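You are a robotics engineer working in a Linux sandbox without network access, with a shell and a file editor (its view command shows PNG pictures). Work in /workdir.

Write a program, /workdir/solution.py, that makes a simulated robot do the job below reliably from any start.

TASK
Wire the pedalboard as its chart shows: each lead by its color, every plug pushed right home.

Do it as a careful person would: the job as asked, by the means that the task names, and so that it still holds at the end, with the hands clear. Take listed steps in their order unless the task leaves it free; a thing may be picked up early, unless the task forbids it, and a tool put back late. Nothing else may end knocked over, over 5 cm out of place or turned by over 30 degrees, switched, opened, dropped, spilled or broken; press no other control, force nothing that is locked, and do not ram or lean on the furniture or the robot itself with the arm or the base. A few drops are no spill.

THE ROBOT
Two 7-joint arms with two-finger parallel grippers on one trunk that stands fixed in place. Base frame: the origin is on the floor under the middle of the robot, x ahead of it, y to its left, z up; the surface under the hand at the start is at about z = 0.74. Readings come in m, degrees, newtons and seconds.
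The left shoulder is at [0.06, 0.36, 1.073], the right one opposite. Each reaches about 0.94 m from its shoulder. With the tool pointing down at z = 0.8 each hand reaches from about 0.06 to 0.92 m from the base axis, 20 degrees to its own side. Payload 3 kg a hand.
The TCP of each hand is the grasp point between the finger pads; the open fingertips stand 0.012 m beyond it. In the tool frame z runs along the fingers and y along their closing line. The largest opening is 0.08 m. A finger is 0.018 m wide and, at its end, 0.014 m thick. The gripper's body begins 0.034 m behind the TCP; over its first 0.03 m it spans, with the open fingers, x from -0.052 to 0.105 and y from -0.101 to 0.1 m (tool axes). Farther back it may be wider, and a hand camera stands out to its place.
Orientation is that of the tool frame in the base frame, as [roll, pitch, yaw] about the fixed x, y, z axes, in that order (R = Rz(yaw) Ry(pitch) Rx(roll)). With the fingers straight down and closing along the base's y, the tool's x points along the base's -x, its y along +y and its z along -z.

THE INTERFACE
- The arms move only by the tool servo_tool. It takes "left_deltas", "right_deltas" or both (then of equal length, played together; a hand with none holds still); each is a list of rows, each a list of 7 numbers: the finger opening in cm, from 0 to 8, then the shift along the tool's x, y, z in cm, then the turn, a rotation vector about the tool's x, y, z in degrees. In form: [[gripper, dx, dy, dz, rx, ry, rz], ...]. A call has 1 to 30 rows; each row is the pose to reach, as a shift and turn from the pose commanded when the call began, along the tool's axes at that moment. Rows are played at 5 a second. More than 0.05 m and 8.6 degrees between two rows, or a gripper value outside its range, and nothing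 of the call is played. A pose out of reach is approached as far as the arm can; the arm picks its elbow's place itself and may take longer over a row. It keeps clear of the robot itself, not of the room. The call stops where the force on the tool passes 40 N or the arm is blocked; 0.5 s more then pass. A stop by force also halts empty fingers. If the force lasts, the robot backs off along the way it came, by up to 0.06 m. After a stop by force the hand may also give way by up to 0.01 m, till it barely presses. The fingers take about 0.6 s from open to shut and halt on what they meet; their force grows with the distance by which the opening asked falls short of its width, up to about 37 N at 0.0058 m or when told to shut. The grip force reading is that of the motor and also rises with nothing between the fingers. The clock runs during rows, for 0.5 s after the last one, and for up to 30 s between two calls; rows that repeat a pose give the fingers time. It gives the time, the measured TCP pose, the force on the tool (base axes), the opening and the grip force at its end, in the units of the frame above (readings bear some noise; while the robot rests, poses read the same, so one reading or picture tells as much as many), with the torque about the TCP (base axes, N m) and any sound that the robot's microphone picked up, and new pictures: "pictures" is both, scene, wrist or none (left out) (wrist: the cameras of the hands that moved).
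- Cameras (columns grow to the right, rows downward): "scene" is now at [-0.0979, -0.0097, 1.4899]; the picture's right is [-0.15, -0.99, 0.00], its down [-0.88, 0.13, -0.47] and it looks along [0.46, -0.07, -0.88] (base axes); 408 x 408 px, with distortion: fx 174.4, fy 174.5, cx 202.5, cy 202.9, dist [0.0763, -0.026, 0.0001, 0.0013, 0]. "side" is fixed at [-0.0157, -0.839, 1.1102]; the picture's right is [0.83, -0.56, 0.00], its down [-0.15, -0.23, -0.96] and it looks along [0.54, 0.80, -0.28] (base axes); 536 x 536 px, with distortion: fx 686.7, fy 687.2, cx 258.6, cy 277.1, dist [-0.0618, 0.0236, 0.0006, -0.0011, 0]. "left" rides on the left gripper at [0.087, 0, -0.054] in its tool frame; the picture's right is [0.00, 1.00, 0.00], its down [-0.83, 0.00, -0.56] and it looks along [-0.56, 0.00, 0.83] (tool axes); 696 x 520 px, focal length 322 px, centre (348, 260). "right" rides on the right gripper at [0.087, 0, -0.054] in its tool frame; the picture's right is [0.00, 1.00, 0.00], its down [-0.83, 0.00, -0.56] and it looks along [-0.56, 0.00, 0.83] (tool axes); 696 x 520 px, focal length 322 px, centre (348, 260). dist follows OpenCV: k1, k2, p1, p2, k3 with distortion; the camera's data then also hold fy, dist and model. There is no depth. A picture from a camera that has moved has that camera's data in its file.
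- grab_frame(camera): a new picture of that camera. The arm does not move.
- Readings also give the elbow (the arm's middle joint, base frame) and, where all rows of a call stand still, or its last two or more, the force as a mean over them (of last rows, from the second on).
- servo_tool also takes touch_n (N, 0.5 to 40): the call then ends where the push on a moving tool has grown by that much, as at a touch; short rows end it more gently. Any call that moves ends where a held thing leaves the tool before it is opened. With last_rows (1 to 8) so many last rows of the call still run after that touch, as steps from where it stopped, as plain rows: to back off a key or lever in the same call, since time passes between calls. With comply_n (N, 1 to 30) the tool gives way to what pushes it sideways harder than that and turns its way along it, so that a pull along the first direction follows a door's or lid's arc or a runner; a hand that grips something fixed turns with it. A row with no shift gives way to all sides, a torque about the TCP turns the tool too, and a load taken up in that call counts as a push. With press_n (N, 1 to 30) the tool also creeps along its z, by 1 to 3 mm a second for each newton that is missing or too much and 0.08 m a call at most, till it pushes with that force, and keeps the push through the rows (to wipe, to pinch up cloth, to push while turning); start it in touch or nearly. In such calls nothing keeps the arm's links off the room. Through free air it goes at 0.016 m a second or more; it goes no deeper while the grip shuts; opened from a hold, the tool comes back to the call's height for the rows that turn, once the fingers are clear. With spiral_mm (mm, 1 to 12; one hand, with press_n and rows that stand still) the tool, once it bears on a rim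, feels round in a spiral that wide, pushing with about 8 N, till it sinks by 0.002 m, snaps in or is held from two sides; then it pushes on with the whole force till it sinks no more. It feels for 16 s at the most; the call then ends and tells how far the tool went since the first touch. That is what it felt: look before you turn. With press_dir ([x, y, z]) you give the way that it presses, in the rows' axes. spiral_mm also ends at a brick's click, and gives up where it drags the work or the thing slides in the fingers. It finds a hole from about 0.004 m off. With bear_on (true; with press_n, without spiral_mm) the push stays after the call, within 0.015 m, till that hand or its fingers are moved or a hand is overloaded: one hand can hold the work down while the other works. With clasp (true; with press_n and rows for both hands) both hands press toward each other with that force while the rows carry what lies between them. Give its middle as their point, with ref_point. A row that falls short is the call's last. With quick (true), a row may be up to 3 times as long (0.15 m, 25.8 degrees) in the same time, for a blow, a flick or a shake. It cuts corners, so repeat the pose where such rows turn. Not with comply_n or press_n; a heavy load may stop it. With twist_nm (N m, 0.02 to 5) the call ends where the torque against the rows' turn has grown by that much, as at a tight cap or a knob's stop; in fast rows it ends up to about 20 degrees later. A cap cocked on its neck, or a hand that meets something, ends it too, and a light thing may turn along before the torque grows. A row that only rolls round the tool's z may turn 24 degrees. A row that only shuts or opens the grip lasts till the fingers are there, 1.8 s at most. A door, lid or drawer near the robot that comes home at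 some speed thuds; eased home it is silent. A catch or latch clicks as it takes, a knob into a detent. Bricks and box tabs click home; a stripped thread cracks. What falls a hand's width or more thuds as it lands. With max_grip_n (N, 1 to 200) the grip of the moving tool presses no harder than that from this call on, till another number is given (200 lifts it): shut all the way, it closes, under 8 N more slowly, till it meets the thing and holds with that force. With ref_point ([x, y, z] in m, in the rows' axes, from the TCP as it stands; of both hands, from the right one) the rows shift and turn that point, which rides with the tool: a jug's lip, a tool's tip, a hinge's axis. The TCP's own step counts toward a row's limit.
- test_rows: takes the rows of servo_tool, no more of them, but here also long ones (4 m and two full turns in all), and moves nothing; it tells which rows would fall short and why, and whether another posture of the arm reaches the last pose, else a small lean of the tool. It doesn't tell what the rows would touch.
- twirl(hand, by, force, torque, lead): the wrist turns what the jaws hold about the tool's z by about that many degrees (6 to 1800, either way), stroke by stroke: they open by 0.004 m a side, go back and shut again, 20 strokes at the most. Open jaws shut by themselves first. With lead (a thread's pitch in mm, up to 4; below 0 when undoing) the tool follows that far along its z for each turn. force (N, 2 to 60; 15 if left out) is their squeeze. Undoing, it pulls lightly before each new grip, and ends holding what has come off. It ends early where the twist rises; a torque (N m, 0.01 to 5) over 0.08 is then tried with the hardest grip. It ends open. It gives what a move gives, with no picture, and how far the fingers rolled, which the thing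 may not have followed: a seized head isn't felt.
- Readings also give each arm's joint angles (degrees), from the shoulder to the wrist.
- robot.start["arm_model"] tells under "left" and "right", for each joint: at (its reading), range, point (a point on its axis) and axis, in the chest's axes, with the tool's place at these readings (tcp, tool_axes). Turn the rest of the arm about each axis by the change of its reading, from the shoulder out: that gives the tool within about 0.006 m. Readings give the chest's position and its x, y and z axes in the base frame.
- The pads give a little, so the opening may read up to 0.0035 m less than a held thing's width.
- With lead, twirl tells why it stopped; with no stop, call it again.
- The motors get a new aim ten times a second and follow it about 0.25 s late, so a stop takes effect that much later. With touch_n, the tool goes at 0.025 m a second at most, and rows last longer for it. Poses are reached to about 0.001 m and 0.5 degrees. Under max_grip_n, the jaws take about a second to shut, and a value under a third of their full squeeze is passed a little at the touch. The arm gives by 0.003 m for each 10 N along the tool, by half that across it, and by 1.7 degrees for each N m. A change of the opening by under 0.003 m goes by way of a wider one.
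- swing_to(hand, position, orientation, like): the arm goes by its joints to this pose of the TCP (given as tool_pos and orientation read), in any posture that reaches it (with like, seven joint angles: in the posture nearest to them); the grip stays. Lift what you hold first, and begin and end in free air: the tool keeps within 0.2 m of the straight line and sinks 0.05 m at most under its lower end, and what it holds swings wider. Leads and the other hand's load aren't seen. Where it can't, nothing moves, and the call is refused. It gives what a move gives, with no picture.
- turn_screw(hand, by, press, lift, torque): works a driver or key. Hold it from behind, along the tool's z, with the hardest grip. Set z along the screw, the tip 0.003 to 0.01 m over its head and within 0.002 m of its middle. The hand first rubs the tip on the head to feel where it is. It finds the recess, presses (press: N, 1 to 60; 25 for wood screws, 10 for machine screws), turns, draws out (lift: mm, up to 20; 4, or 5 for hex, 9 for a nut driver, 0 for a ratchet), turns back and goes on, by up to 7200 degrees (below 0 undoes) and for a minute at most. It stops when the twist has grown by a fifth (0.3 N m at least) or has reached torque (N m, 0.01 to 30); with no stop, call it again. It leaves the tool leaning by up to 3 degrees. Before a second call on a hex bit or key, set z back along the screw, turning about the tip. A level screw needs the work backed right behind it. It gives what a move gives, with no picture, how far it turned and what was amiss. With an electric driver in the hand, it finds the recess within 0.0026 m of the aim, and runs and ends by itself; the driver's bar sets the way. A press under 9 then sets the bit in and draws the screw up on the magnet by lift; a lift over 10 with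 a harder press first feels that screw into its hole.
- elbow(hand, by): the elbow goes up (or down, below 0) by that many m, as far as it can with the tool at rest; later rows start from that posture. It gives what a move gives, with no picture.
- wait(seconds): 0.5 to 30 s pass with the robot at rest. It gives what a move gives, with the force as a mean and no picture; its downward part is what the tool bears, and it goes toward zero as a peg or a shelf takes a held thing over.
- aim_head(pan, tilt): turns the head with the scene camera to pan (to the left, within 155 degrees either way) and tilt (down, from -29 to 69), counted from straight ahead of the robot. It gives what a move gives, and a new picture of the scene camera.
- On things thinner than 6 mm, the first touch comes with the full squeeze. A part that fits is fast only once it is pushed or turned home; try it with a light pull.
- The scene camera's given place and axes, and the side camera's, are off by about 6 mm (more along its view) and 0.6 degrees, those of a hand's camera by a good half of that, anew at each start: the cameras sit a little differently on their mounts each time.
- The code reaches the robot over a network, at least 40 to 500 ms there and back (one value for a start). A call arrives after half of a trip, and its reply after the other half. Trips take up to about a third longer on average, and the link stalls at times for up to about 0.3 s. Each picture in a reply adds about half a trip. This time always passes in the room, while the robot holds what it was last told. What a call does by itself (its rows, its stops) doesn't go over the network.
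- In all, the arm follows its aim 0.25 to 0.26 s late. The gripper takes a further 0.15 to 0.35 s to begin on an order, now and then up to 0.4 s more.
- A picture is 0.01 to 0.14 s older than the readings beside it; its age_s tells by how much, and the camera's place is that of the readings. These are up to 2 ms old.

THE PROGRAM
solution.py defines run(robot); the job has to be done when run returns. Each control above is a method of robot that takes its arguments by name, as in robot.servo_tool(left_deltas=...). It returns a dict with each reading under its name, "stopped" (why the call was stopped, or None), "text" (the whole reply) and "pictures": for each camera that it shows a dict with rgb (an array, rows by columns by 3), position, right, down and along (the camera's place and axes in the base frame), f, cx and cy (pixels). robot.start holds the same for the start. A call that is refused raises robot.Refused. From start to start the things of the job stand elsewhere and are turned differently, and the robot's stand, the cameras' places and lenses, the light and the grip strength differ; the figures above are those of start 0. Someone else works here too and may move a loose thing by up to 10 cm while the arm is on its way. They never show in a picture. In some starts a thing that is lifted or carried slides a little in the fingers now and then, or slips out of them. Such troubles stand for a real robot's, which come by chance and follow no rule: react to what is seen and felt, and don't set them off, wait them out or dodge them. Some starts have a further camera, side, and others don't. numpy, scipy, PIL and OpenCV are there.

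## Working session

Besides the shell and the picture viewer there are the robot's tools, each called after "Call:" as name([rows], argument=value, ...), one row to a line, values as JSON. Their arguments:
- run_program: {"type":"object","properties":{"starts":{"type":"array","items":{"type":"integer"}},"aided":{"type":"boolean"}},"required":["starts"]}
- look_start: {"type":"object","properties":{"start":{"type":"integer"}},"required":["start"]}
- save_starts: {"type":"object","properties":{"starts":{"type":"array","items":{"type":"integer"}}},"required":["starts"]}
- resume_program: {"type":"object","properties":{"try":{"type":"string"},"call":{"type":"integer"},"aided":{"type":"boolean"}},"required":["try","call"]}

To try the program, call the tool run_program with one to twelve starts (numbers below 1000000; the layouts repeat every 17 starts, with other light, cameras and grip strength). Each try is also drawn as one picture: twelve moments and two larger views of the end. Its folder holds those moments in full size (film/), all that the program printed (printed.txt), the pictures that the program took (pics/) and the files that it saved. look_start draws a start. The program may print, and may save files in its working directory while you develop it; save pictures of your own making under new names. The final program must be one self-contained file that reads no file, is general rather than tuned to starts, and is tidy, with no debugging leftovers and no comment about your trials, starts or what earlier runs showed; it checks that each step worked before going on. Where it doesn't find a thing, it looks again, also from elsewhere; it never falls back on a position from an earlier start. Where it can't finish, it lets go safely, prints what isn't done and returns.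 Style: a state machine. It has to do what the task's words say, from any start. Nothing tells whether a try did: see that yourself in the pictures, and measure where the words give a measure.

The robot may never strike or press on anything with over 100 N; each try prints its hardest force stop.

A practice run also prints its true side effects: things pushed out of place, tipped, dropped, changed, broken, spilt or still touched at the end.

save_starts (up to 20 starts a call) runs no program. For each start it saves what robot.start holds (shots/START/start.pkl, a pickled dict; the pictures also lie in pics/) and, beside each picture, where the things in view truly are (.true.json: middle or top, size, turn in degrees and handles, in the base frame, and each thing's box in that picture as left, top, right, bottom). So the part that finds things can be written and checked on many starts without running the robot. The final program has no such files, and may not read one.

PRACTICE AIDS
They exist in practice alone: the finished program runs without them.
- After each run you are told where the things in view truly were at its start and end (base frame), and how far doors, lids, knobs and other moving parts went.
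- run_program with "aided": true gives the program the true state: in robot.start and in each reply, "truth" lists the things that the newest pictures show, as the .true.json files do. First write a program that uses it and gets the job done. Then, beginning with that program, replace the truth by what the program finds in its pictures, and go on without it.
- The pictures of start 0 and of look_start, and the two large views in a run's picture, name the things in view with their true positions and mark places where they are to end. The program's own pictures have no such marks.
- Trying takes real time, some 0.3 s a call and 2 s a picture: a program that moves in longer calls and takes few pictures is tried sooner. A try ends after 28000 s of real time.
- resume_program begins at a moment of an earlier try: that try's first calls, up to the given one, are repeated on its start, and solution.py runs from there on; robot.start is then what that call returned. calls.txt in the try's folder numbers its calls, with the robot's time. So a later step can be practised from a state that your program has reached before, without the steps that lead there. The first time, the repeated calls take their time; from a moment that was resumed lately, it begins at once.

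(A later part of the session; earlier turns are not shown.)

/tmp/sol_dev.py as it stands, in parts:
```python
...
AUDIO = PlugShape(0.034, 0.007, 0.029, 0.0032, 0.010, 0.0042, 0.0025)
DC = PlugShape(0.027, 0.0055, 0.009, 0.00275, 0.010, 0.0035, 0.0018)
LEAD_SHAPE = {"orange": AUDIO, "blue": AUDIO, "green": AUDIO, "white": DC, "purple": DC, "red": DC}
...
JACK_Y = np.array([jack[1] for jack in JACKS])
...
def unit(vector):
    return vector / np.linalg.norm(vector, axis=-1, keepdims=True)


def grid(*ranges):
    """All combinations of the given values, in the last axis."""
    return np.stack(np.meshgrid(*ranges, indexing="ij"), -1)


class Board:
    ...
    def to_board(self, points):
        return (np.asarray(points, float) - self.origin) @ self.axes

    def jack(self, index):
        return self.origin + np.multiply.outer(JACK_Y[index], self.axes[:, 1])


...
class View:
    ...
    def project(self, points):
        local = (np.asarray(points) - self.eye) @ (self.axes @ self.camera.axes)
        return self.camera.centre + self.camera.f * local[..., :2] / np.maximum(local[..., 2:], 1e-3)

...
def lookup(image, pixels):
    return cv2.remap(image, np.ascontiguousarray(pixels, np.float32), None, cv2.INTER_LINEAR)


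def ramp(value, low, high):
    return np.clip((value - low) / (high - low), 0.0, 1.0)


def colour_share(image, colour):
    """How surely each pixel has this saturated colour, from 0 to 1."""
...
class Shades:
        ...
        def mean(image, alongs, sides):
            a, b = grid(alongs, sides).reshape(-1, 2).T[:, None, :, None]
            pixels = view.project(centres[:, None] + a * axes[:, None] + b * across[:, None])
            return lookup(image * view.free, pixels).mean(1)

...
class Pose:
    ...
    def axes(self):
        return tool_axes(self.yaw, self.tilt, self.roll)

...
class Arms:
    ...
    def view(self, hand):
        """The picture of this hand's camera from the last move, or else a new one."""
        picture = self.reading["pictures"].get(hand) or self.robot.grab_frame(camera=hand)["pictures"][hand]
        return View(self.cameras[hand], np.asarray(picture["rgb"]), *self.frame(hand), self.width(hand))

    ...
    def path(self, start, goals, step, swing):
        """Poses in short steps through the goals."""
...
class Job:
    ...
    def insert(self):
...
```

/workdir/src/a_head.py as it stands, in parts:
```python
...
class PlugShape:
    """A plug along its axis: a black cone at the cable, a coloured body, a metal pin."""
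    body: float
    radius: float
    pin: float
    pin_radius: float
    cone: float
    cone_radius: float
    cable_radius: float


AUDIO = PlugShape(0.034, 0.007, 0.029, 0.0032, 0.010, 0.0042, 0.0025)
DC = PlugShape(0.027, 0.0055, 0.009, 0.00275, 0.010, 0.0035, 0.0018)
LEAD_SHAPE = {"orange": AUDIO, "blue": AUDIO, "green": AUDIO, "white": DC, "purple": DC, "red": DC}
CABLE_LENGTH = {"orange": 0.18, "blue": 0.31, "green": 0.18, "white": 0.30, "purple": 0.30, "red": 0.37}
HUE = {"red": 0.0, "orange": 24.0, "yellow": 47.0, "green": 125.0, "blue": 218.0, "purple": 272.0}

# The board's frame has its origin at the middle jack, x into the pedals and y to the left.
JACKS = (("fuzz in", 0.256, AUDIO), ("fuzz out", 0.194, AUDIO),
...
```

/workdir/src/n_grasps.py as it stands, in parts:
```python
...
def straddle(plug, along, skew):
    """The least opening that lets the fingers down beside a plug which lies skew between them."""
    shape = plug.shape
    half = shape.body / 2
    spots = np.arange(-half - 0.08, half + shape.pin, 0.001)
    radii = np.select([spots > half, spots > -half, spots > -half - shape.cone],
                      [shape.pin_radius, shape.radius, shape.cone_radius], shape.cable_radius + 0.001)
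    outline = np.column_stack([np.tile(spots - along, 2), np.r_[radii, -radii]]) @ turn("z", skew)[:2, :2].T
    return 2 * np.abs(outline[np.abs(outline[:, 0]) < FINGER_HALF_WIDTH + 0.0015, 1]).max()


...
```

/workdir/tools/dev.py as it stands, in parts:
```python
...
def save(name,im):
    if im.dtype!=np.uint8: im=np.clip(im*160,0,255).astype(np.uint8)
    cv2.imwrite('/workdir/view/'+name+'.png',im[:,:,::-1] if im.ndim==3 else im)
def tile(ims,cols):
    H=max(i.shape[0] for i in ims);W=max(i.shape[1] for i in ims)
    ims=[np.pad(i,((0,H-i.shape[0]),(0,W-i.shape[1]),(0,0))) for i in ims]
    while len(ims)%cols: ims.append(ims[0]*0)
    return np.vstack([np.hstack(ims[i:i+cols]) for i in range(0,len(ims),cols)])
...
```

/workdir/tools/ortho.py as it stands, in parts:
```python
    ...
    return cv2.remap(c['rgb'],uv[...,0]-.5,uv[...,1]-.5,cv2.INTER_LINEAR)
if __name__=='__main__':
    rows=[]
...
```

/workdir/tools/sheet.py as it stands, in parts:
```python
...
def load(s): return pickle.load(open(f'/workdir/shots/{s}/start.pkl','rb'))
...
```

View /workdir/view/a.png

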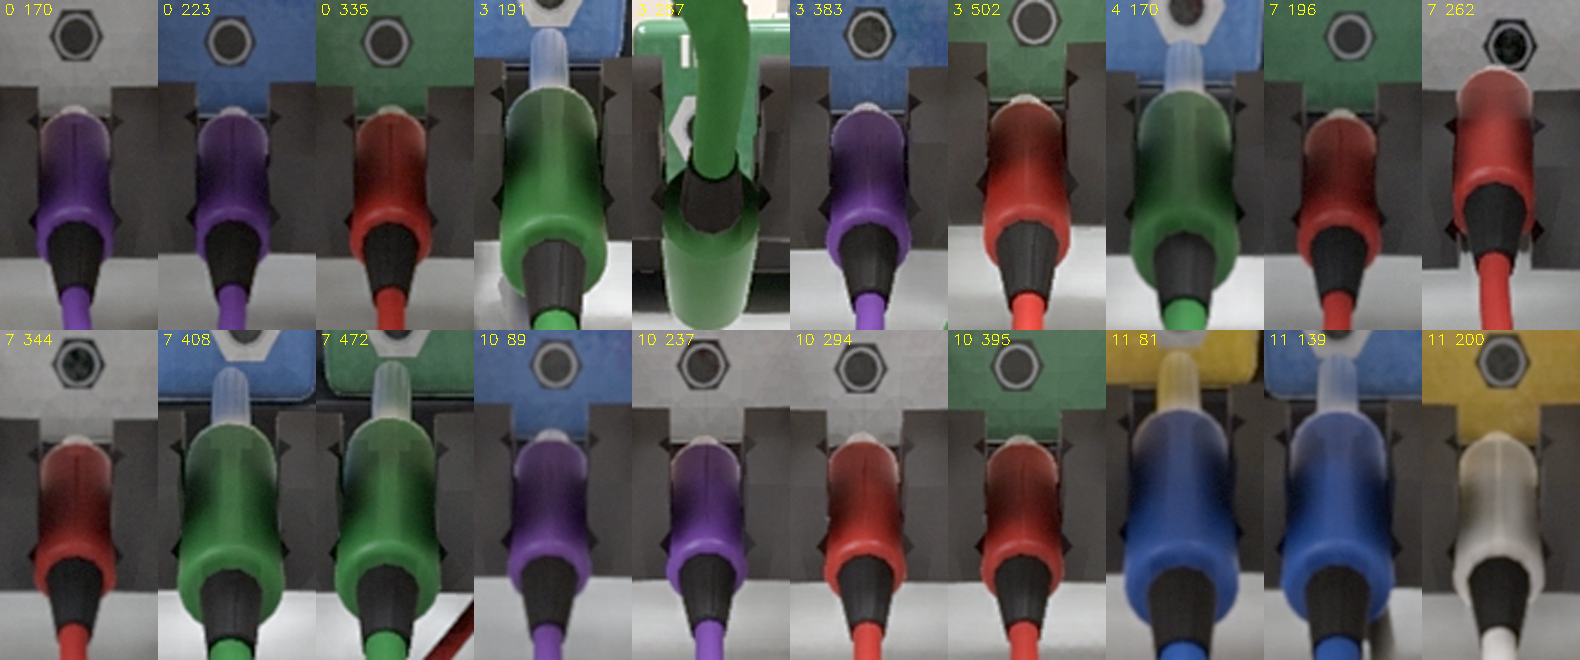

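```bash
cd /workdir && cat > src/e_held.py <<'EOF'


# ---------------------------------------------------------------- the plug in the fingers

def hold_frame(holds):
    """The centre and axis, in the tool frame, of plugs held as (ahead, aside, deep, pitch)."""
    ahead, aside, deep, pitch = np.moveaxis(np.asarray(holds), -1, 0)
    pitch = np.radians(pitch)
    return np.stack([-ahead, aside, deep], -1), np.stack([-np.cos(pitch), 0 * pitch, -np.sin(pitch)], -1)


def hold_pixels(view, holds, marks):
    """Pixels of marks on held plugs: (along the axis, radius, angle from the side that faces the camera)."""
    centre, axis = hold_frame(holds)
    across = unit(np.cross(axis, centre - view.camera.place))
    facing = np.cross(axis, across)
    along, radius, angle = np.array(marks).T[..., None]
    spokes = np.cos(np.radians(angle)) * facing[..., None, :] + np.sin(np.radians(angle)) * across[..., None, :]
    return view.project(view.tcp + (centre[..., None, :] + along * axis[..., None, :] + radius * spokes) @ view.axes.T)


def plug_edges(shape):
    """Marks on a held plug's edges, and for each whether the lead's colour lies inside or outside it."""
    half, round_off = shape.body / 2, 0.001
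    edges = [(-half, shape.cone_radius, angle, -1) for angle in np.linspace(-85, 85, 11)]
    edges += [(-half - shape.cone, shape.cable_radius, angle, 1) for angle in np.linspace(-70, 70, 7)]
    for side in (-1, 1):
        edges += [(half - round_off, shape.radius, side * angle, 1) for angle in (32, 42, 52, 62, 72)]
        edges += [(round_off - half, shape.radius, side * angle, 1) for angle in (90, 100, 110, 120)]
        edges += [(-half - share * shape.cone, (1 - share) * shape.cone_radius + share * shape.cable_radius, side * 92, 0)
                  for share in (0.45, 0.6, 0.75, 0.9)]
    return np.array(edges)[:, :3], np.array(edges)[:, 3]


def measure_hold(view, colour, expected):
    """How the plug sits in the fingers, as (ahead, aside, deep, pitch); None if it doesn't show there."""
    shape = LEAD_SHAPE[colour]
    marks, inside = plug_edges(shape)
    wider = [0.0, 0.0008, 0.0]
    image = view.image
    share = ramp(image.min(-1), 0.2, 0.45) * ramp(np.ptp(image, axis=-1), 0.3, 0.2) if colour == "white" else colour_share(image, colour)
    share = cv2.GaussianBlur(share, (0, 0), 1.2)
    spread = np.array([0.004, 0.0005, 0.003, 8.0])
    holds = grid(np.arange(-0.02, 0.0201, 0.001), [0.0], np.arange(-0.008, 0.0181, 0.001), expected[3] + np.arange(-42, 43, 3)).reshape(-1, 4)
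    steps = (lookup(share, hold_pixels(view, holds, marks - wider)) - lookup(share, hold_pixels(view, holds, marks + wider))) * inside
    scores = steps.sum(1) / np.abs(inside).sum() - 0.01 * np.linalg.norm((holds - expected) / spread, axis=1)
    hold = holds[scores.argmax()]
    for reach in (3.0, 2.0, 1.5, 1.5):
        pixels = hold_pixels(view, hold, marks)
        normals = unit(hold_pixels(view, hold, marks + wider) - pixels)
        offsets = np.arange(-reach, reach + 0.01, 0.1)
        ahead, behind = (lookup(image, pixels[:, None] + (offsets + gap)[:, None] * normals[:, None]) for gap in (0.8, -0.8))
        sharpness = np.linalg.norm(ahead - behind, axis=-1) / np.sqrt((ahead + behind).mean(-1) + 0.1)
        peak = sharpness.argmax(1)
        weights = ramp(sharpness.max(1), 0.05, 0.25) * (peak > 0) * (peak < len(offsets) - 1)
        targets = pixels + offsets[peak, None] * normals

        def misses(x):
            off = ((hold_pixels(view, expected + x * spread, marks) - targets) * normals).sum(1)
            return np.r_[weights * off / 0.3, x]

        fit = least_squares(misses, (hold - expected) / spread, loss="soft_l1")
        hold = expected + fit.x * spread
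    agreed = (np.abs(fit.fun[:-4]) < 2.5 * weights).mean()
    return hold, float(scores.max()), agreed, fit.fun[:-4] * 0.3 / np.maximum(weights, 1e-3) * (weights > 0.5)
EOF
cat > /tmp/z3.py <<'EOF'
import sys; sys.path.insert(0,'/workdir/tools')
from dev import *
np.set_printoptions(precision=1, suppress=True, linewidth=200)
D=pickle.load(open('/tmp/held.pkl','rb'))
ims=[];R={AUDIO:[],DC:[]}
for v in D:
    a,d,p=v.extra['held']; e=np.array([a,0,d,p]); col=v.extra['colour']; sh=LEAD_SHAPE[col]
    t=time.time(); h,sc,ag,res=measure_hold(v,col,e); t=time.time()-t
    c,ax=hold_frame(h); b=Board(*v.extra['board']); 
    tip=b.to_board(v.tcp+v.axes@(c+ax*sh.body/2))-[0,JACK_Y[v.extra['jack']],0]; pit=np.degrees(np.arcsin((v.axes@ax)[2]))
    if v.home or sc<0.3 or ag<0.7 or (v.tag=='insert' and v.gap>0.02): print(v.run,'%3.0f'%v.time,v.tag[:4],col[:3],'HOME' if v.home else '    ',(h-e)*[1000,1000,1000,1],'%.2f %.2f'%(sc,ag),*((tip*1000,'%.1f'%pit) if v.home else ()))
    if ag>0.7: R[sh].append(res)
for sh in R: print(np.median(R[sh],0))
print(t)
EOF
python3 /tmp/z3.py
```

```text
0  73 take gre      [10.9  0.4  5.8  3.2] 0.34 0.52
0  79 lay_ gre      [ 9.6  0.3  9.9 -9.8] 0.65 0.45
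0 116 take pur      [-3.3  0.2 -6.4 -6.6] 0.53 0.57
0 120 lay_ pur      [-1.   0.1 -4.8 -4.8] 0.54 0.55
0 165 take pur      [-8.5  0.2 -5.4 -4.4] 0.81 0.59
0 168 carr pur      [-2.6  0.1 -4.   6.3] 0.64 0.59
0 170 inse pur      [-9.2  0.2 -6.  -3.1] 0.69 0.61
0 176 inse pur      [-2.4  0.1 -1.9 -0.7] 0.82 0.59
0 183 inse pur HOME [-2.7  0.1 -1.9 -0.2] 0.83 0.61 [-3.   0.2  1.9] -0.9
0 216 take pur      [-9.2  0.2 -5.9 -5.1] 0.77 0.55
0 221 carr pur      [-4.4  0.2 -2.7 -3.5] 0.68 0.57
0 223 inse pur      [-10.8   0.3  -7.2  -4.2] 0.77 0.57
0 231 inse pur      [-4.2  0.2 -3.  -1.9] 0.81 0.61
0 238 inse pur HOME [-4.   0.2 -2.9 -1.7] 0.66 0.55 [-3.8  0.1  2.4] -2.5
0 280 take red      [ 0.3  0.2 -0.1  0.4] 0.71 0.61
0 284 lay_ red      [ 0.7  0.2  0.5 -0.9] 0.83 0.57
0 330 take red      [-7.7  0.2 -4.9 -4.3] 0.86 0.52
0 333 carr red      [-2.2  0.2 -1.3 -2.3] 0.85 0.59
0 335 inse red      [-10.    0.3  -6.7  -3.5] 0.85 0.70
0 350 inse red HOME [-3.   0.2 -3.9  4.9] 0.71 0.70 [-2.2  0.1  4.8] 4.0
3 128 take pur      [ 9.4 -0.5  4.7  4.1] 0.46 0.55
3 136 lay_ pur      [-0.2 -0.1 -0.8  0.8] 0.35 0.43
3 188 carr gre      [ 1.9 -0.4 -0.1  5.7] 0.59 0.68
3 191 inse gre      [ 5.6 -0.3  3.5  4.7] 0.60 0.57
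3 205 inse gre HOME [ 1.9 -0.3  1.6  1.9] 0.60 0.73 [ 3.9 -0.3 -1.4] 1.5
3 255 carr gre      [ -8.3  -0.2   5.5 -39.6] 0.35 0.43
3 257 inse gre      [ -5.1  -0.3  -1.  -16.3] 0.36 0.43
3 272 inse gre      [-23.3   0.   -7.9 -38.1] 0.26 0.34
3 284 inse gre      [-23.   -0.   -7.  -38.6] 0.29 0.34
3 295 inse gre      [-18.   -0.1  -1.1 -44.9] 0.36 0.30
3 307 inse gre      [-20.8  -0.1  -4.6 -41.7] 0.35 0.34
3 319 inse gre      [-11.8  -0.2   5.3 -50.7] 0.37 0.41
3 327 lay_ gre      [ -3.5  -0.4  11.6 -47.9] 0.49 0.64
3 372 take pur      [-3.3  0.  -2.2 -0.9] 0.76 0.39
3 380 carr pur      [-3.5 -0.3 -2.2 -1.9] 0.68 0.59
3 383 inse pur      [-0.  -0.3 -0.5  1.1] 0.78 0.55
3 395 inse pur HOME [-2.8 -0.2 -2.1  0.9] 0.71 0.59 [ 1.2 -1.   1.4] 0.4
3 438 take red      [ 0.8 -0.3 -0.  -1.1] 0.85 0.55
3 446 lay_ red      [ 1.  -0.2 -0.1  0. ] 0.84 0.57
3 491 take red      [ 1.3 -0.3 -0.   0.1] 0.83 0.57
3 500 carr red      [-2.7 -0.3 -2.4 -2.2] 0.88 0.59
3 502 inse red      [ 0.7 -0.3 -0.7  1. ] 0.81 0.57
3 515 inse red HOME [-3.2 -0.2 -3.1 -2.1] 0.67 0.59 [ 1.7 -1.   1.9] -2.7
4  71 take red      [-0.9 -0.1 -1.5 -2.5] 0.85 0.43
4  80 lay_ red      [-0.8 -0.4 -1.8 -0.9] 0.81 0.61
4 116 take pur      [ 8.4  0.   6.7 -2.1] 0.39 0.45
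4 123 lay_ pur      [16.7 -0.2 11.7 -4.5] 0.22 0.39
4 160 take gre      [ 7.3 -0.2  4.3  1.8] 0.64 0.64
4 170 inse gre      [ 7.5 -0.3  4.1  3.3] 0.58 0.66
4 179 inse gre HOME [ 1.7 -0.3  1.6  2.7] 0.60 0.75 [ 3.4 -0.2 -1.3] 2.1
4 218 take gre      [ 7.  -0.3  3.   4.6] 0.77 0.61
4 227 lay_ gre      [ 4.6 -0.2 -1.2 12. ] 0.66 0.52
7  79 take pur      [ 2.   0.2  0.  -0.3] 0.84 0.50
7  88 lay_ pur      [ 2.4  0.1  0.4 -0.2] 0.69 0.52
7 134 take red      [-1.3  0.3 -1.8  4.9] 0.62 0.45
7 142 lay_ red      [3.8 0.4 2.9 3.4] 0.73 0.45
7 186 take red      [-9.1  0.1 -5.5 -6.4] 0.86 0.64
7 194 carr red      [-2.9  0.1 -1.2 -4.2] 0.91 0.66
7 196 inse red      [-2.6  0.1 -1.5 -2.3] 0.86 0.57
7 216 inse red HOME [-3.7  0.1 -3.8  4.4] 0.70 0.68 [-3.3 -0.1  5.2] 3.7
7 255 take red      [-5.2  0.2 -8.8  0.7] 0.76 0.39
7 260 carr red      [-3.2  0.5 -7.5 -0.2] 0.76 0.48
7 262 inse red      [-3.9  0.4 -7.8 -0.5] 0.76 0.41
7 271 inse red      [-4.4  0.4 -8.4  0.6] 0.77 0.57
7 275 inse red      [-4.4  0.5 -8.4  0.7] 0.79 0.57
7 280 inse red      [-4.5  0.5 -8.4  0.7] 0.78 0.57
7 284 inse red      [-3.9  0.5 -8.2  0.9] 0.78 0.50
7 288 inse red      [-4.   0.5 -8.2  0.9] 0.78 0.52
7 295 lay_ red      [-4.7  0.2 -8.7  2.3] 0.74 0.48
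7 338 take red      [-9.4  0.1 -5.9 -4.8] 0.87 0.61
7 342 carr red      [-2.   0.1 -1.2 -1.9] 0.87 0.59
7 344 inse red      [-9.5  0.1 -6.4 -3.6] 0.85 0.73
7 356 inse red HOME [-2.6  0.1 -2.  -0.4] 0.89 0.80 [-2.2  0.   1.9] -1.1
7 398 take gre      [6.  0.5 4.4 1.6] 0.56 0.64
7 406 carr gre      [ 1.4  0.4 -0.3  6. ] 0.55 0.66
7 408 inse gre      [3.7 0.5 0.3 8.9] 0.56 0.68
7 421 inse gre HOME [ 1.3  0.5 -0.9  6.9] 0.55 0.68 [ 2.4 -0.2  3.2] 6.5
7 472 inse gre      [5.3 0.6 2.7 4. ] 0.56 0.68
7 486 inse gre HOME [3.2 0.5 1.6 2.2] 0.62 0.70 [ 4.5 -0.3 -1.5] 1.6
10  79 take pur      [-0.6 -0.1 -0.6 -0.4] 0.75 0.52
10  89 inse pur      [-8.9 -0.1 -6.5 -2.6] 0.77 0.64
10 100 inse pur HOME [-5.1 -0.  -3.6  0.5] 0.68 0.66 [-3.5  0.4  2.3] -0.2
10 139 take pur      [-2.1  0.2 -2.6  1.5] 0.84 0.50
10 230 take pur      [-9.   0.4 -6.  -5.3] 0.71 0.45
10 235 carr pur      [-3.1  0.2 -2.2 -2.6] 0.63 0.57
10 237 inse pur      [-9.2  0.5 -6.5 -4.5] 0.68 0.64
10 245 inse pur HOME [-3.9  0.3 -2.6 -0.3] 0.84 0.70 [-2.5  0.2  1.9] -1.1
10 286 take red      [-9.3  0.4 -6.6 -2.9] 0.79 0.68
10 292 carr red      [-1.8  0.2 -1.4 -1.3] 0.84 0.61
10 294 inse red      [-1.1  0.3 -1.3  0.5] 0.81 0.55
10 305 inse red HOME [-5.   0.3 -2.9 -0.4] 0.80 0.66 [-2.8 -0.   2. ] -1.0
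10 343 take red      [2.5 0.1 1.3 0.4] 0.82 0.57
10 350 lay_ red      [2.  0.1 1.1 0.1] 0.82 0.50
10 389 take red      [-3.2  0.3 -2.  -2.5] 0.85 0.52
10 392 carr red      [-2.7  0.4 -1.6 -2.6] 0.84 0.61
10 395 inse red      [-0.9  0.2 -0.8 -0.3] 0.83 0.57
10 406 inse red HOME [-4.3  0.4 -2.7  0.1] 0.69 0.57 [-0.8 -0.3  2.3] -0.7
11  72 take blu      [6.3 0.  3.6 1.9] 0.86 0.61
11  80 carr blu      [ 2.3  0.1  1.2 -0.2] 0.71 0.55
11  81 inse blu      [6.  0.  2.9 3.4] 0.70 0.61
11  88 inse blu      [6.4 0.1 3.8 1.8] 0.70 0.45
11  96 inse blu HOME [1.8 0.1 0.7 2.3] 0.74 0.59 [ 3.6  0.1 -1.4] 1.5
11 133 take blu      [7.5 0.2 4.5 2.9] 0.79 0.61
11 139 inse blu      [7.2 0.3 3.8 4.5] 0.79 0.66
11 151 inse blu HOME [3.3 0.2 1.7 2.8] 0.86 0.82 [ 4.   0.  -1.3] 2.5
11 190 take whi      [-3.8  0.2 -3.3  2.2] 0.68 0.64
11 198 carr whi      [-2.2  0.2 -1.  -1.7] 0.81 0.61
11 200 inse whi      [-7.1  0.2 -4.3 -2.3] 0.68 0.73
11 210 inse whi HOME [-3.1  0.2 -1.9  0. ] 0.65 0.75 [-1.9  0.2  2. ] -0.7
11 248 take whi      [ 0.8  0.4 -7.1 -8.9] 0.39 0.68
11 251 lay_ whi      [ 3.2  0.3 -6.2 -6.9] 0.36 0.52
11 290 take whi      [-2.4  0.2 -4.1  5.5] 0.64 0.52
11 295 carr whi      [-1.4  0.3 -2.7  3.5] 0.67 0.66
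11 297 inse whi      [-1.2  0.2 -4.4 10.5] 0.64 0.45
11 310 inse whi HOME [-4.2  0.2 -2.7 -0.2] 0.66 0.68 [-1.9  0.2  1.8] -0.9
11 346 take pur      [-8.   0.2 -5.8 -3.5] 0.70 0.64
11 353 carr pur      [-2.7  0.2 -2.1 -3.3] 0.70 0.61
11 355 inse pur      [-8.7  0.2 -6.1 -3.8] 0.82 0.68
11 365 inse pur HOME [-4.1  0.2 -4.6  4.2] 0.72 0.70 [-2.9  0.2  4.6] 3.2
11 404 take pur      [ 0.6  0.1 -0.6 -4.4] 0.70 0.39
11 408 lay_ pur      [-2.9  0.  -3.6 -3. ] 0.75 0.41
[ 0.4  0.1 -0.1 -0.1 -0.3 -0.3 -0.3 -0.3  0.2 -0.   0.3  0.1  0.1  0.2  0.4  0.4  0.1  0.   0.3  0.   0.   0.  -0.  -0.1  0.  -0.   0.1 -0.2  0.   0.   0.   0.   0.  -0.1  0.  -0.1  0.1  0.1  0.2
  0.3 -0.4  0.  -0.1  0. ]
[-0.4 -0.2 -0.2 -0.   0.   0.1 -0.  -0.2 -0.3 -0.4 -0.4  0.   0.   0.   0.   0.   0.   0.   0.  -0.1 -0.   0.   0.3  0.4  0.4  0.1 -0.   0.   0.   0.   0.   0.1  0.1  0.1  0.   0.1  0.4  0.1 -0.
 -0.   0.   0.   0.   0. ]
0.5706250667572021
```

```bash
cd /workdir && cat > /tmp/z4.py <<'EOF'
import sys; sys.path.insert(0,'/workdir/tools')
from dev import *
np.set_printoptions(precision=1, suppress=True, linewidth=200)
D=pickle.load(open('/tmp/held.pkl','rb'))
def true_hold(v):
    sh=LEAD_SHAPE[v.extra['colour']]; b=Board(*v.extra['board'])
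    c=(b.jack(v.extra['jack'])-b.axes[:,0]*sh.body/2-v.tcp)@v.axes; ax=b.axes[:,0]@v.axes
    return np.array([-c[0],c[1],c[2],np.degrees(np.arcsin(-ax[2]))])
def over(v,h,k=5):
    sh=LEAD_SHAPE[v.extra['colour']]; marks,ins=plug_edges(sh); px=hold_pixels(v,h,marks)
    x0,y0=int(px[:,0].mean())-30,int(px[:,1].min())-12
    im=np.clip(255*(v.image[y0:y0+150,x0:x0+60]/1.0)**.6,0,255).astype(np.uint8)
    im=cv2.resize(im,None,fx=k,fy=k,interpolation=cv2.INTER_CUBIC)
    for p in (px-[x0,y0]+.5)*k: cv2.circle(im,(int(p[0]),int(p[1])),1,(0,255,255),-1)
    im=np.ascontiguousarray(im[::-1,::-1]); cv2.putText(im,'%d %.0f'%(v.run,v.time),(4,14),0,0.5,(255,255,0),1); return im
if __name__=='__main__':
    H=[v for v in D if v.home]
    for v in H:
        a,d,p=v.extra['held']; print(v.run,round(v.time),v.extra['colour'],(true_hold(v)-[a,0,d,p])*[1000,1000,1000,1])
    save('a',tile([over(v,true_hold(v)) for v in [H[i] for i in (0,2,3,6,16)]],5))
EOF
python3 /tmp/z4.py
```

```text
0 183 purple [0.2 0.  0.3 0.7]
0 238 purple [-0.4  0.1  0.3  0.8]
0 350 red [-1.   0.1  0.1  0.9]
3 205 green [-1.9  0.  -0.4  0.5]
3 395 purple [-4.1  0.7 -0.9  0.5]
3 515 red [-5.1  0.8 -0.6  0.5]
4 179 green [-1.6 -0.  -0.5  0.6]
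7 216 red [-0.8  0.2  0.7  0.7]
7 356 red [-0.5  0.1  0.3  0.8]
7 421 green [-1.2  0.7  0.2  0.3]
7 486 green [-1.1  0.7 -0.7  0.6]
10 100 purple [-1.8 -0.3 -1.   0.6]
10 245 purple [-1.5  0.1 -0.2  0.8]
10 305 red [-2.4  0.3 -0.5  0.7]
10 406 red [-3.6  0.7 -0.2  0.7]
11 96 blue [-1.7 -0.2 -1.4  0.8]
11 151 blue [-0.6  0.4 -0.6  0.3]
11 210 white [-1.3 -0.   0.4  0.8]
11 310 white [-2.4  0.  -0.6  0.7]
11 365 purple [-1.4  0.1 -0.6  1. ]
```

View /workdir/view/a.png

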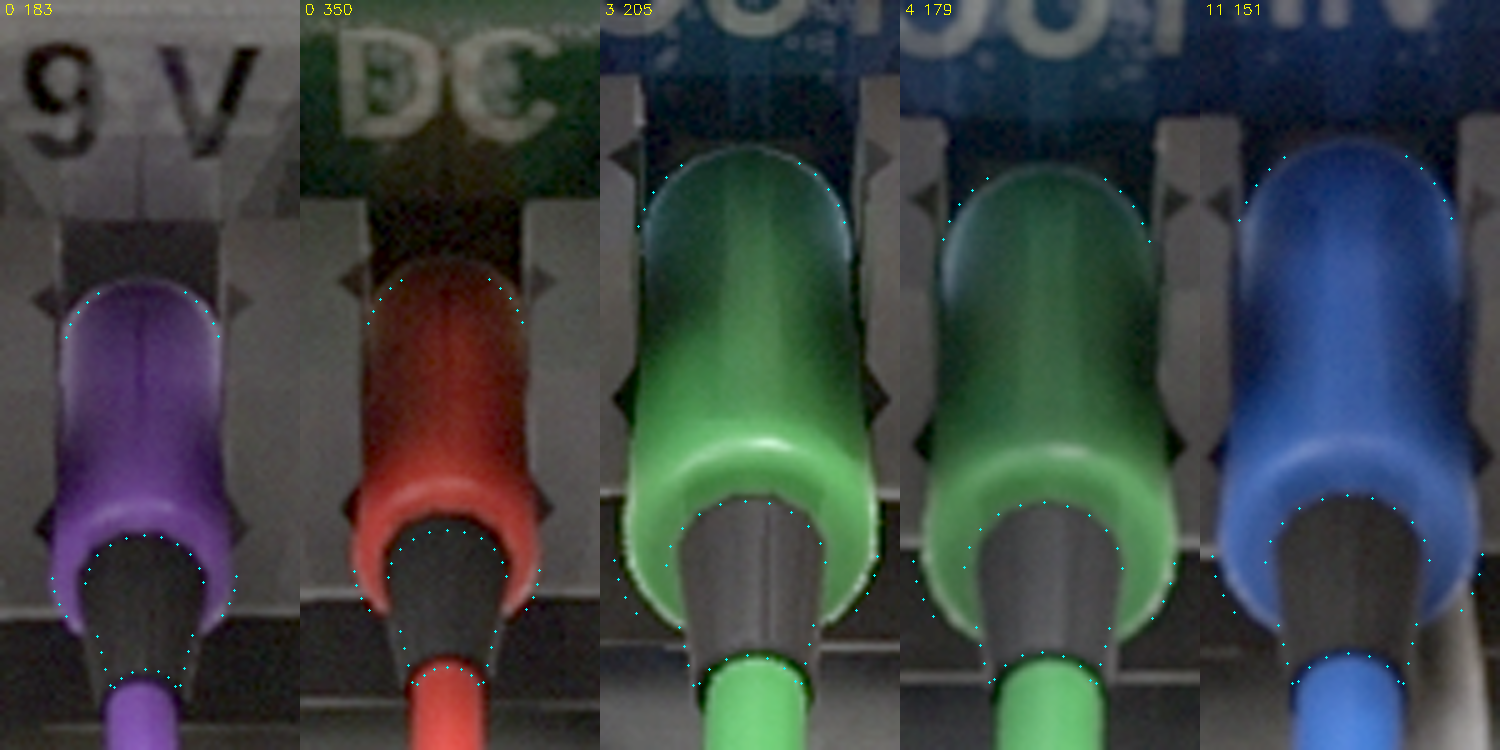

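```bash
cd /workdir && cat > /tmp/z5.py <<'EOF'
import sys; sys.path.insert(0,'/tmp'); sys.path.insert(0,'/workdir/tools')
from z4 import *
def marks_of(sh,q):
    rc,re,rk,L,ff,fr,rf,rr=q; half=sh.body/2
    e=[(-half,rc,a) for a in np.linspace(-85,85,11)]+[(-half-L,rk,a) for a in np.linspace(-70,70,7)]
    for s in (-1,1):
        e+=[(half-ff,rf,s*a) for a in (32,42,52,62,72)]+[(fr-half,rr,s*a) for a in (85,95,105,115)]
        e+=[(-half-t*L,(1-t)*rc+t*re,s*92) for t in (.45,.6,.75,.9)]
    return np.array(e)
for sh in (AUDIO,DC):
    H=[v for v in D if v.home and LEAD_SHAPE[v.extra['colour']] is sh]
    T=np.array([true_hold(v) for v in H]); P=T.copy()
    q0=np.array([.00395,.003,.0025,.01,.001,.002,.007,.007] if sh is AUDIO else [.00375,.0025,.002,.01,.001,.002,.0055,.0055]); q=q0.copy()
    sp=np.array([.0003,.0007,.0007,.7])
    for reach in (3,2.5,2,1.5,1.5):
        obs=[]
        m=marks_of(sh,q)
        for v,h in zip(H,P):
            px=hold_pixels(v,h,m); n=unit(hold_pixels(v,h,m+[0,.0008,0])-px); off=np.arange(-reach,reach+.01,.1); im=v.image
            a,b=(lookup(im,px[:,None]+(off+g)[:,None]*n[:,None]) for g in (.8,-.8))
            s=np.linalg.norm(a-b,axis=-1)/np.sqrt((a+b).mean(-1)+.1); k=s.argmax(1)
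            obs.append((px+off[k,None]*n,n,ramp(s.max(1),.05,.25)*(k>0)*(k<len(off)-1)))
        def res(x):
            m=marks_of(sh,q0+x[:8]*.001); X=x[8:].reshape(-1,4)
            return np.r_[np.concatenate([w*((hold_pixels(v,t+d*sp,m)-tg)*n).sum(1)/.3 for v,t,d,(tg,n,w) in zip(H,T,X,obs)]),x]
        f=least_squares(res,np.r_[(q-q0)*1000,((P-T)/sp).ravel()],loss='soft_l1'); q=q0+f.x[:8]*.001; P=T+f.x[8:].reshape(-1,4)*sp
    print('rc re rk L ff fr rf rr',np.round(q*1000,2).tolist()); print(((P-T)*[1000,1000,1000,1]).T)
    r=f.fun[:44*len(H)].reshape(len(H),44)*.3; print(np.median(r,0)); print(np.abs(r).mean(0)); print(np.mean([o[2] for o in obs],0))
EOF
python3 /tmp/z5.py
```

```text
rc re rk L ff fr rf rr [3.86, 2.88, 2.39, 10.87, 1.66, 1.03, 6.85, 6.71]
[[ 0.1 -0.8  0.   0.2  0.4  0.3]
 [-0.3 -0.3 -0.2 -0.2  0.4 -0.1]
 [-0.6 -0.8 -0.9 -0.6 -0.5 -0.4]
 [-0.2 -0.3 -0.3 -0.2 -0.1  0. ]]
[ 0.2  0.2 -0.1  0.1 -0.3 -0.2 -0.  -0.1  0.  -0.  -0.   0.  -0.1 -0.1  0.1  0.   0.1 -0.2  0.1 -0.1  0.2 -0.   0.2  0.1 -0.   0.  -0.1  0.1 -0.6  0.   0.3  0.1 -0.  -0.1 -0.1 -0.  -0.1  0.   0.1
 -0.1  0.2 -0.7 -0.2  0.5]
[0.4 0.4 0.3 0.2 0.5 0.2 0.4 0.2 0.1 0.2 0.2 0.2 0.1 0.2 0.3 0.3 0.4 0.3 0.2 0.3 0.4 0.3 0.4 0.2 0.2 0.2 0.3 0.3 0.6 0.6 0.4 0.1 0.1 0.1 0.3 0.1 0.3 0.3 0.3 0.2 0.3 0.6 0.3 0.5]
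[1.  1.  0.9 0.9 0.9 0.9 0.9 0.9 0.9 1.  1.  1.  1.  1.  1.  1.  1.  1.  0.6 0.9 1.  0.7 0.7 0.9 0.8 1.  1.  0.8 0.8 0.6 0.5 0.6 0.8 1.  1.  1.  1.  1.  1.  1.  1.  0.8 0.6 0.7]
rc re rk L ff fr rf rr [3.86, 2.67, 1.83, 10.87, 0.38, 0.79, 5.65, 5.53]
[[-0.2 -0.1  0.2  2.6  0.1  0.   0.1 -0.4 -0.1 -0.1  1.5  0.4  0.   0.1]
 [ 0.2  0.1  0.1 -0.9  0.4 -0.1  0.   0.4  0.2 -0.1 -0.4  0.2  0.2  0.1]
 [-0.1 -0.5 -0.5 -0.1 -0.7 -0.6 -0.3 -0.2 -0.4 -0.2 -0.6 -0.6 -0.6 -0.5]
 [ 0.3 -1.  -0.7  1.   0.7 -0.4 -0.3  0.4 -0.1  0.1 -0.  -0.6 -0.3 -0.6]]
[ 0.1  0.  -0.   0.1 -0.1  0.  -0.  -0.1 -0.  -0.1  0.1  0.  -0.1 -0.   0.1  0.   0.1  0.   0.  -0.1 -0.1 -0.   0.   0.   0.1 -0.   0.  -0.2 -0.   0.2  0.   0.   0.1  0.1  0.   0.  -0.   0.   0.
  0.  -0.4 -0.2  0.   0. ]
[0.2 0.2 0.2 0.2 0.2 0.3 0.2 0.2 0.2 0.2 0.2 0.2 0.2 0.2 0.2 0.2 0.4 0.2 0.1 0.2 0.1 0.2 0.3 0.2 0.2 0.1 0.2 0.3 0.1 0.3 0.1 0.2 0.2 0.2 0.2 0.3 0.2 0.2 0.2 0.2 0.3 0.2 0.2 0.1]
[0.9 0.9 0.9 0.9 0.9 0.9 0.9 0.9 0.9 0.9 0.9 0.9 0.9 0.9 0.9 1.  1.  0.9 0.8 0.9 0.9 0.8 0.7 0.8 0.8 0.9 0.9 0.8 0.8 0.8 0.4 0.9 0.9 0.8 0.7 0.6 0.8 0.8 0.9 0.9 0.7 0.8 0.7 0.3]
```

```bash
cd /workdir && python3 - <<'EOF'
import re
p='src/a_head.py'; s=open(p).read()
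s=s.replace('''    cone: float
    cone_radius: float
    cable_radius: float


AUDIO = PlugShape(0.034, 0.007, 0.029, 0.0032, 0.010, 0.0042, 0.0025)
DC = PlugShape(0.027, 0.0055, 0.009, 0.00275, 0.010, 0.0035, 0.0018)
''','''    cable_radius: float
    rounding: float
    cone: float = 0.0109
    cone_radius: float = 0.00386
    cone_end: float = 0.0028


AUDIO = PlugShape(0.034, 0.0068, 0.029, 0.0032, 0.0024, 0.0014)
DC = PlugShape(0.027, 0.00555, 0.009, 0.00275, 0.00183, 0.0007)
''')
open(p,'w').write(s)
p='src/e_held.py'; s=open(p).read()
s=s.replace("half, round_off = shape.body / 2, 0.001","half = shape.body / 2").replace("half - round_off","half - shape.rounding").replace("round_off - half","0.0009 - half").replace("(90, 100, 110, 120)","(85, 95, 105, 115)").replace("share * shape.cable_radius","share * shape.cone_end")
open(p,'w').write(s)
EOF
cat > /tmp/z3.py <<'EOF'
import sys; sys.path.insert(0,'/tmp'); sys.path.insert(0,'/workdir/tools')
from z4 import *
rows={}
for v in D:
    a,d,p=v.extra['held']; e=np.array([a,0,d,p]); col=v.extra['colour']; sh=LEAD_SHAPE[col]
    h,sc,ag,res=measure_hold(v,col,e)
    def tip(h): c,ax=hold_frame(h); t=c+ax*(sh.body/2+sh.pin); return np.array([-t[0],t[2]])*1000
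    if v.home: e=true_hold(v)
    if v.home or v.tag=='take' or (v.tag=='insert' and v.gap>0.02): rows.setdefault((v.run,col,v.extra['jack'],round(a*1e5)),[]).append('%s %s %+.0f %.2f %.2f'%('H' if v.home else v.tag[0],tip(h)-tip(e),h[3]-e[3],sc,ag))
for k,r in rows.items(): print(k[0],k[1][:3],' | '.join(r))
EOF
python3 /tmp/z3.py
```

```text
0 gre t [11.7  6.3] +1 0.34 0.55
0 pur t [12.1  3.6] -1 0.58 0.48
0 pur t [3.6 2. ] +1 0.85 0.64 | i [2.6 0.5] +2 0.73 0.84 | H [-0.3 -0.6] +1 0.86 0.98
0 pur t [4.8 2.9] +1 0.80 0.70 | i [4.7 1.5] +3 0.84 0.80 | H [-0.2 -0.6] -1 0.69 0.84
0 red t [3.6 1.6] +2 0.71 0.82
0 red t [0.7 0.6] -0 0.85 0.73 | i [ 0.9 -0.1] +1 0.84 0.80 | H [ 0.8 -0.3] -0 0.75 0.89
3 pur t [10.1  3.4] +4 0.50 0.68
3 gre t [2.6 0.2] +2 0.80 0.82 | i [ 2.6 -1.1] +3 0.69 0.89 | H [ 0.7 -0.3] +0 0.65 0.86
3 gre t [-24.5  30.5] -38 0.50 0.61 | i [-11.7  10.7] -16 0.38 0.52
3 pur t [2.6 0.9] +2 0.82 0.61 | i [ 1.3 -0.4] +2 0.81 0.82 | H [ 3.7 -0.3] +2 0.73 0.91
3 red t [3.  1.4] +1 0.82 0.84
3 red t [3.  0.6] +2 0.80 0.80 | i [ 2.8 -0.2] +3 0.79 0.89 | H [ 4.3 -0.2] -1 0.73 0.91
4 red t [4.4 1.8] +0 0.81 0.70
4 pur t [-3.1  1.9] -7 0.36 0.39
4 gre t [1.3 0.8] -0 0.71 0.70 | i [ 2.8 -0.2] +2 0.66 0.75 | H [ 0.3 -0.2] +0 0.64 0.84
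4 gre t [ 2.8 -2.2] +3 0.83 0.77
7 pur t [3.2 0.8] +1 0.85 0.66
7 red t [3.4 0.8] +3 0.62 0.77
7 red t [1.8 2.6] -1 0.83 0.68 | i [2.2 1.7] +1 0.83 0.80 | H [-0.2 -0.8] -0 0.71 0.93
7 red t [ 1.4 -5.9] +3 0.75 0.66 | i [-0.9 -6.4] +1 0.74 0.64
7 red t [1.1 1.1] +0 0.85 0.68 | i [2.7 0.6] +2 0.83 0.73 | H [ 0.5 -0.4] +0 0.84 0.95
7 gre t [2.4 1.6] +0 0.63 0.61 | i [2.5 0.1] +2 0.65 0.75 | H [ 0.8 -0.5] +0 0.58 0.93
7 gre t [-0.8 -1.3] +1 0.66 0.75 | i [ 1.5 -1.9] +2 0.62 0.80 | H [ 1.6 -0.2] +0 0.65 0.80
10 pur t [2.9 1.4] +2 0.79 0.73 | i [3.2 0.2] +4 0.79 0.77 | H [-0.6 -0.7] +1 0.70 0.95
10 pur t [ 1.2 -1.8] +4 0.86 0.75
10 pur t [0.5 0.8] -1 0.75 0.70 | i [2.2 0.4] +2 0.71 0.80 | H [-0.1 -0.7] +0 0.84 0.98
10 red t [ 0.4 -0.7] +2 0.77 0.86 | i [ 2.2 -0.1] +3 0.77 0.75 | H [-0.2 -0.7] +1 0.76 0.93
10 red t [4.6 2.2] +2 0.80 0.82
10 red t [3. 2.] +1 0.83 0.80 | i [2.7 0.8] +2 0.80 0.77 | H [ 2.2 -0.6] +1 0.74 0.84
11 blu t [2.9 0.6] +1 0.91 0.80 | i [ 3. -1.] +2 0.75 0.86 | H [1.6 0.6] +0 0.78 0.75
11 blu t [3.4 0.6] +1 0.81 0.80 | i [ 3.1 -1.2] +3 0.81 0.73 | H [ 1.4 -0.3] +1 0.85 0.82
11 whi t [0.4 0.3] +1 0.70 0.66 | i [0.9 0.3] +1 0.74 0.80 | H [ 0.9 -0.5] +0 0.67 0.82
11 whi t [8.8 0.7] -7 0.38 0.50
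11 whi t [1.8 1.4] -1 0.65 0.70 | i [1.4 0.3] +0 0.66 0.82 | H [ 0.4 -0.6] +0 0.73 0.86
11 pur t [2.8 0.3] +2 0.77 0.55 | i [2.6 0.3] +1 0.85 0.73 | H [ 0.7 -0.4] +0 0.76 1.00
11 pur t [3.5 2.6] -3 0.75 0.52
```

```bash
cd /workdir && cat > /tmp/z6.py <<'EOF'
import sys; sys.path.insert(0,'/tmp'); sys.path.insert(0,'/workdir/tools')
from z4 import *
def marks_of(sh,q):
    rc,re,rk,L,ff,fr,R,_=q; half=sh.body/2
    e=[(-half,rc,a) for a in np.linspace(-85,85,11)]+[(-half-L,rk,a) for a in np.linspace(-70,70,7)]
    for s in (-1,1):
        e+=[(half-ff,R,s*a) for a in (32,42,52,62,72)]+[(fr-half,R,s*a) for a in (85,95,105,115)]
        e+=[(-half-t*L,(1-t)*rc+t*re,s*92) for t in (.45,.6,.75,.9)]
    return np.array(e)
key=lambda v:(v.run,v.extra['colour'],v.extra['jack'],round(v.extra['held'][0]*1e5))
home={key(v):v for v in D if v.home and not (v.run==3 and v.time>300) and not (v.run==10 and v.time>400)}
for gamma in (1.0,1.5,2.2):
  for sh in (AUDIO,DC):
    H=[v for v in D if key(v) in home and LEAD_SHAPE[v.extra['colour']] is sh and (v.home or (v.tag=='insert' and v.gap>0.02))]
    T=[]
    for v in H:
        t=true_hold(home[key(v)])
        if not v.home: a,d,p=v.extra['held']; t=np.array([a,t[1],d,p])
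        T.append(t)
    T=np.array(T); P=T.copy(); ish=np.array([v.home for v in H])
    q0=np.array([.00386,.0028,sh.cable_radius,.0109,.001,.001,sh.radius,0]); q=q0.copy()
    sp=np.array([.001,.0007,.001,1.5])
    for reach in (3,2.5,2,1.5,1.5):
        obs=[]; m=marks_of(sh,q)
        for v,h in zip(H,P):
            px=hold_pixels(v,h,m); n=unit(hold_pixels(v,h,m+[0,.0008,0])-px); off=np.arange(-reach,reach+.01,.1); im=v.image**gamma
            a,b=(lookup(im,px[:,None]+(off+g)[:,None]*n[:,None]) for g in (.8,-.8))
            s=np.linalg.norm(a-b,axis=-1); k=s.argmax(1); i=np.arange(len(k))
            st=np.linalg.norm(a[i,k]**(1/gamma)-b[i,k]**(1/gamma),axis=-1)
            obs.append((px+off[k,None]*n,n,ramp(st,.03,.15)*(k>0)*(k<len(off)-1)))
        def res(x):
            m=marks_of(sh,q0+x[:8]*.001); X=x[8:].reshape(-1,4)
            return np.r_[np.concatenate([w*((hold_pixels(v,t+d*sp,m)-tg)*n).sum(1)/.3 for v,t,d,(tg,n,w) in zip(H,T,X,obs)]),x]
        f=least_squares(res,np.r_[(q-q0)*1000,((P-T)/sp).ravel()],loss='soft_l1',max_nfev=15); q=q0+f.x[:8]*.001; P=T+f.x[8:].reshape(-1,4)*sp
    E=(P-T)*[1000,1000,1000,1]
    print(gamma,'rc re rk L ff fr R',np.round(q*1000,2).tolist(),'cost %.0f'%f.cost); print('  home',E[ish].mean(0),E[ish].std(0),' gap',E[~ish].mean(0),E[~ish].std(0))
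EOF
time python3 /tmp/z6.py
```

```text
1.0 rc re rk L ff fr R [3.92, 2.87, 2.37, 10.89, 1.45, 1.58, 6.73, -0.0] cost 264
  home [-0.2 -0.1 -0.8 -0.1] [0.5 0.2 0.3 0.2]  gap [ 1.  -0.1 -0.1  1.5] [0.5 0.2 0.4 0.4]
1.0 rc re rk L ff fr R [3.92, 2.33, 1.81, 10.92, 0.39, 1.29, 5.56, 0.0] cost 345
  home [-0.2  0.1 -0.6 -0.2] [0.5 0.1 0.1 0.3]  gap [0.5 0.1 0.3 0.6] [0.2 0.1 0.3 0.7]
1.5 rc re rk L ff fr R [3.97, 2.91, 2.32, 10.9, 1.35, 1.55, 6.72, -0.0] cost 232
  home [ 0.  -0.1 -0.6 -0.1] [0.4 0.2 0.2 0.2]  gap [ 0.7 -0.1 -0.2  1.2] [0.3 0.2 0.4 0.5]
1.5 rc re rk L ff fr R [4.0, 2.38, 1.72, 10.89, 0.44, 1.19, 5.52, 0.0] cost 308
  home [-0.1  0.1 -0.6 -0.1] [0.5 0.1 0.2 0.4]  gap [0.4 0.1 0.2 0.6] [0.3 0.1 0.3 0.7]
2.2 rc re rk L ff fr R [4.02, 2.94, 2.23, 10.88, 1.34, 1.4, 6.68, 0.0] cost 200
  home [ 0.2 -0.1 -0.5  0. ] [0.5 0.2 0.2 0.2]  gap [ 0.5 -0.1 -0.4  1.1] [0.3 0.2 0.5 0.6]
2.2 rc re rk L ff fr R [4.05, 2.41, 1.62, 10.92, 0.53, 1.01, 5.46, -0.0] cost 286
  home [ 0.1  0.1 -0.5  0. ] [0.6 0.1 0.2 0.4]  gap [0.3 0.1 0.1 0.6] [0.4 0.1 0.3 0.8]
real	1m0.104s
user	1m17.438s
sys	0m1.403s
```

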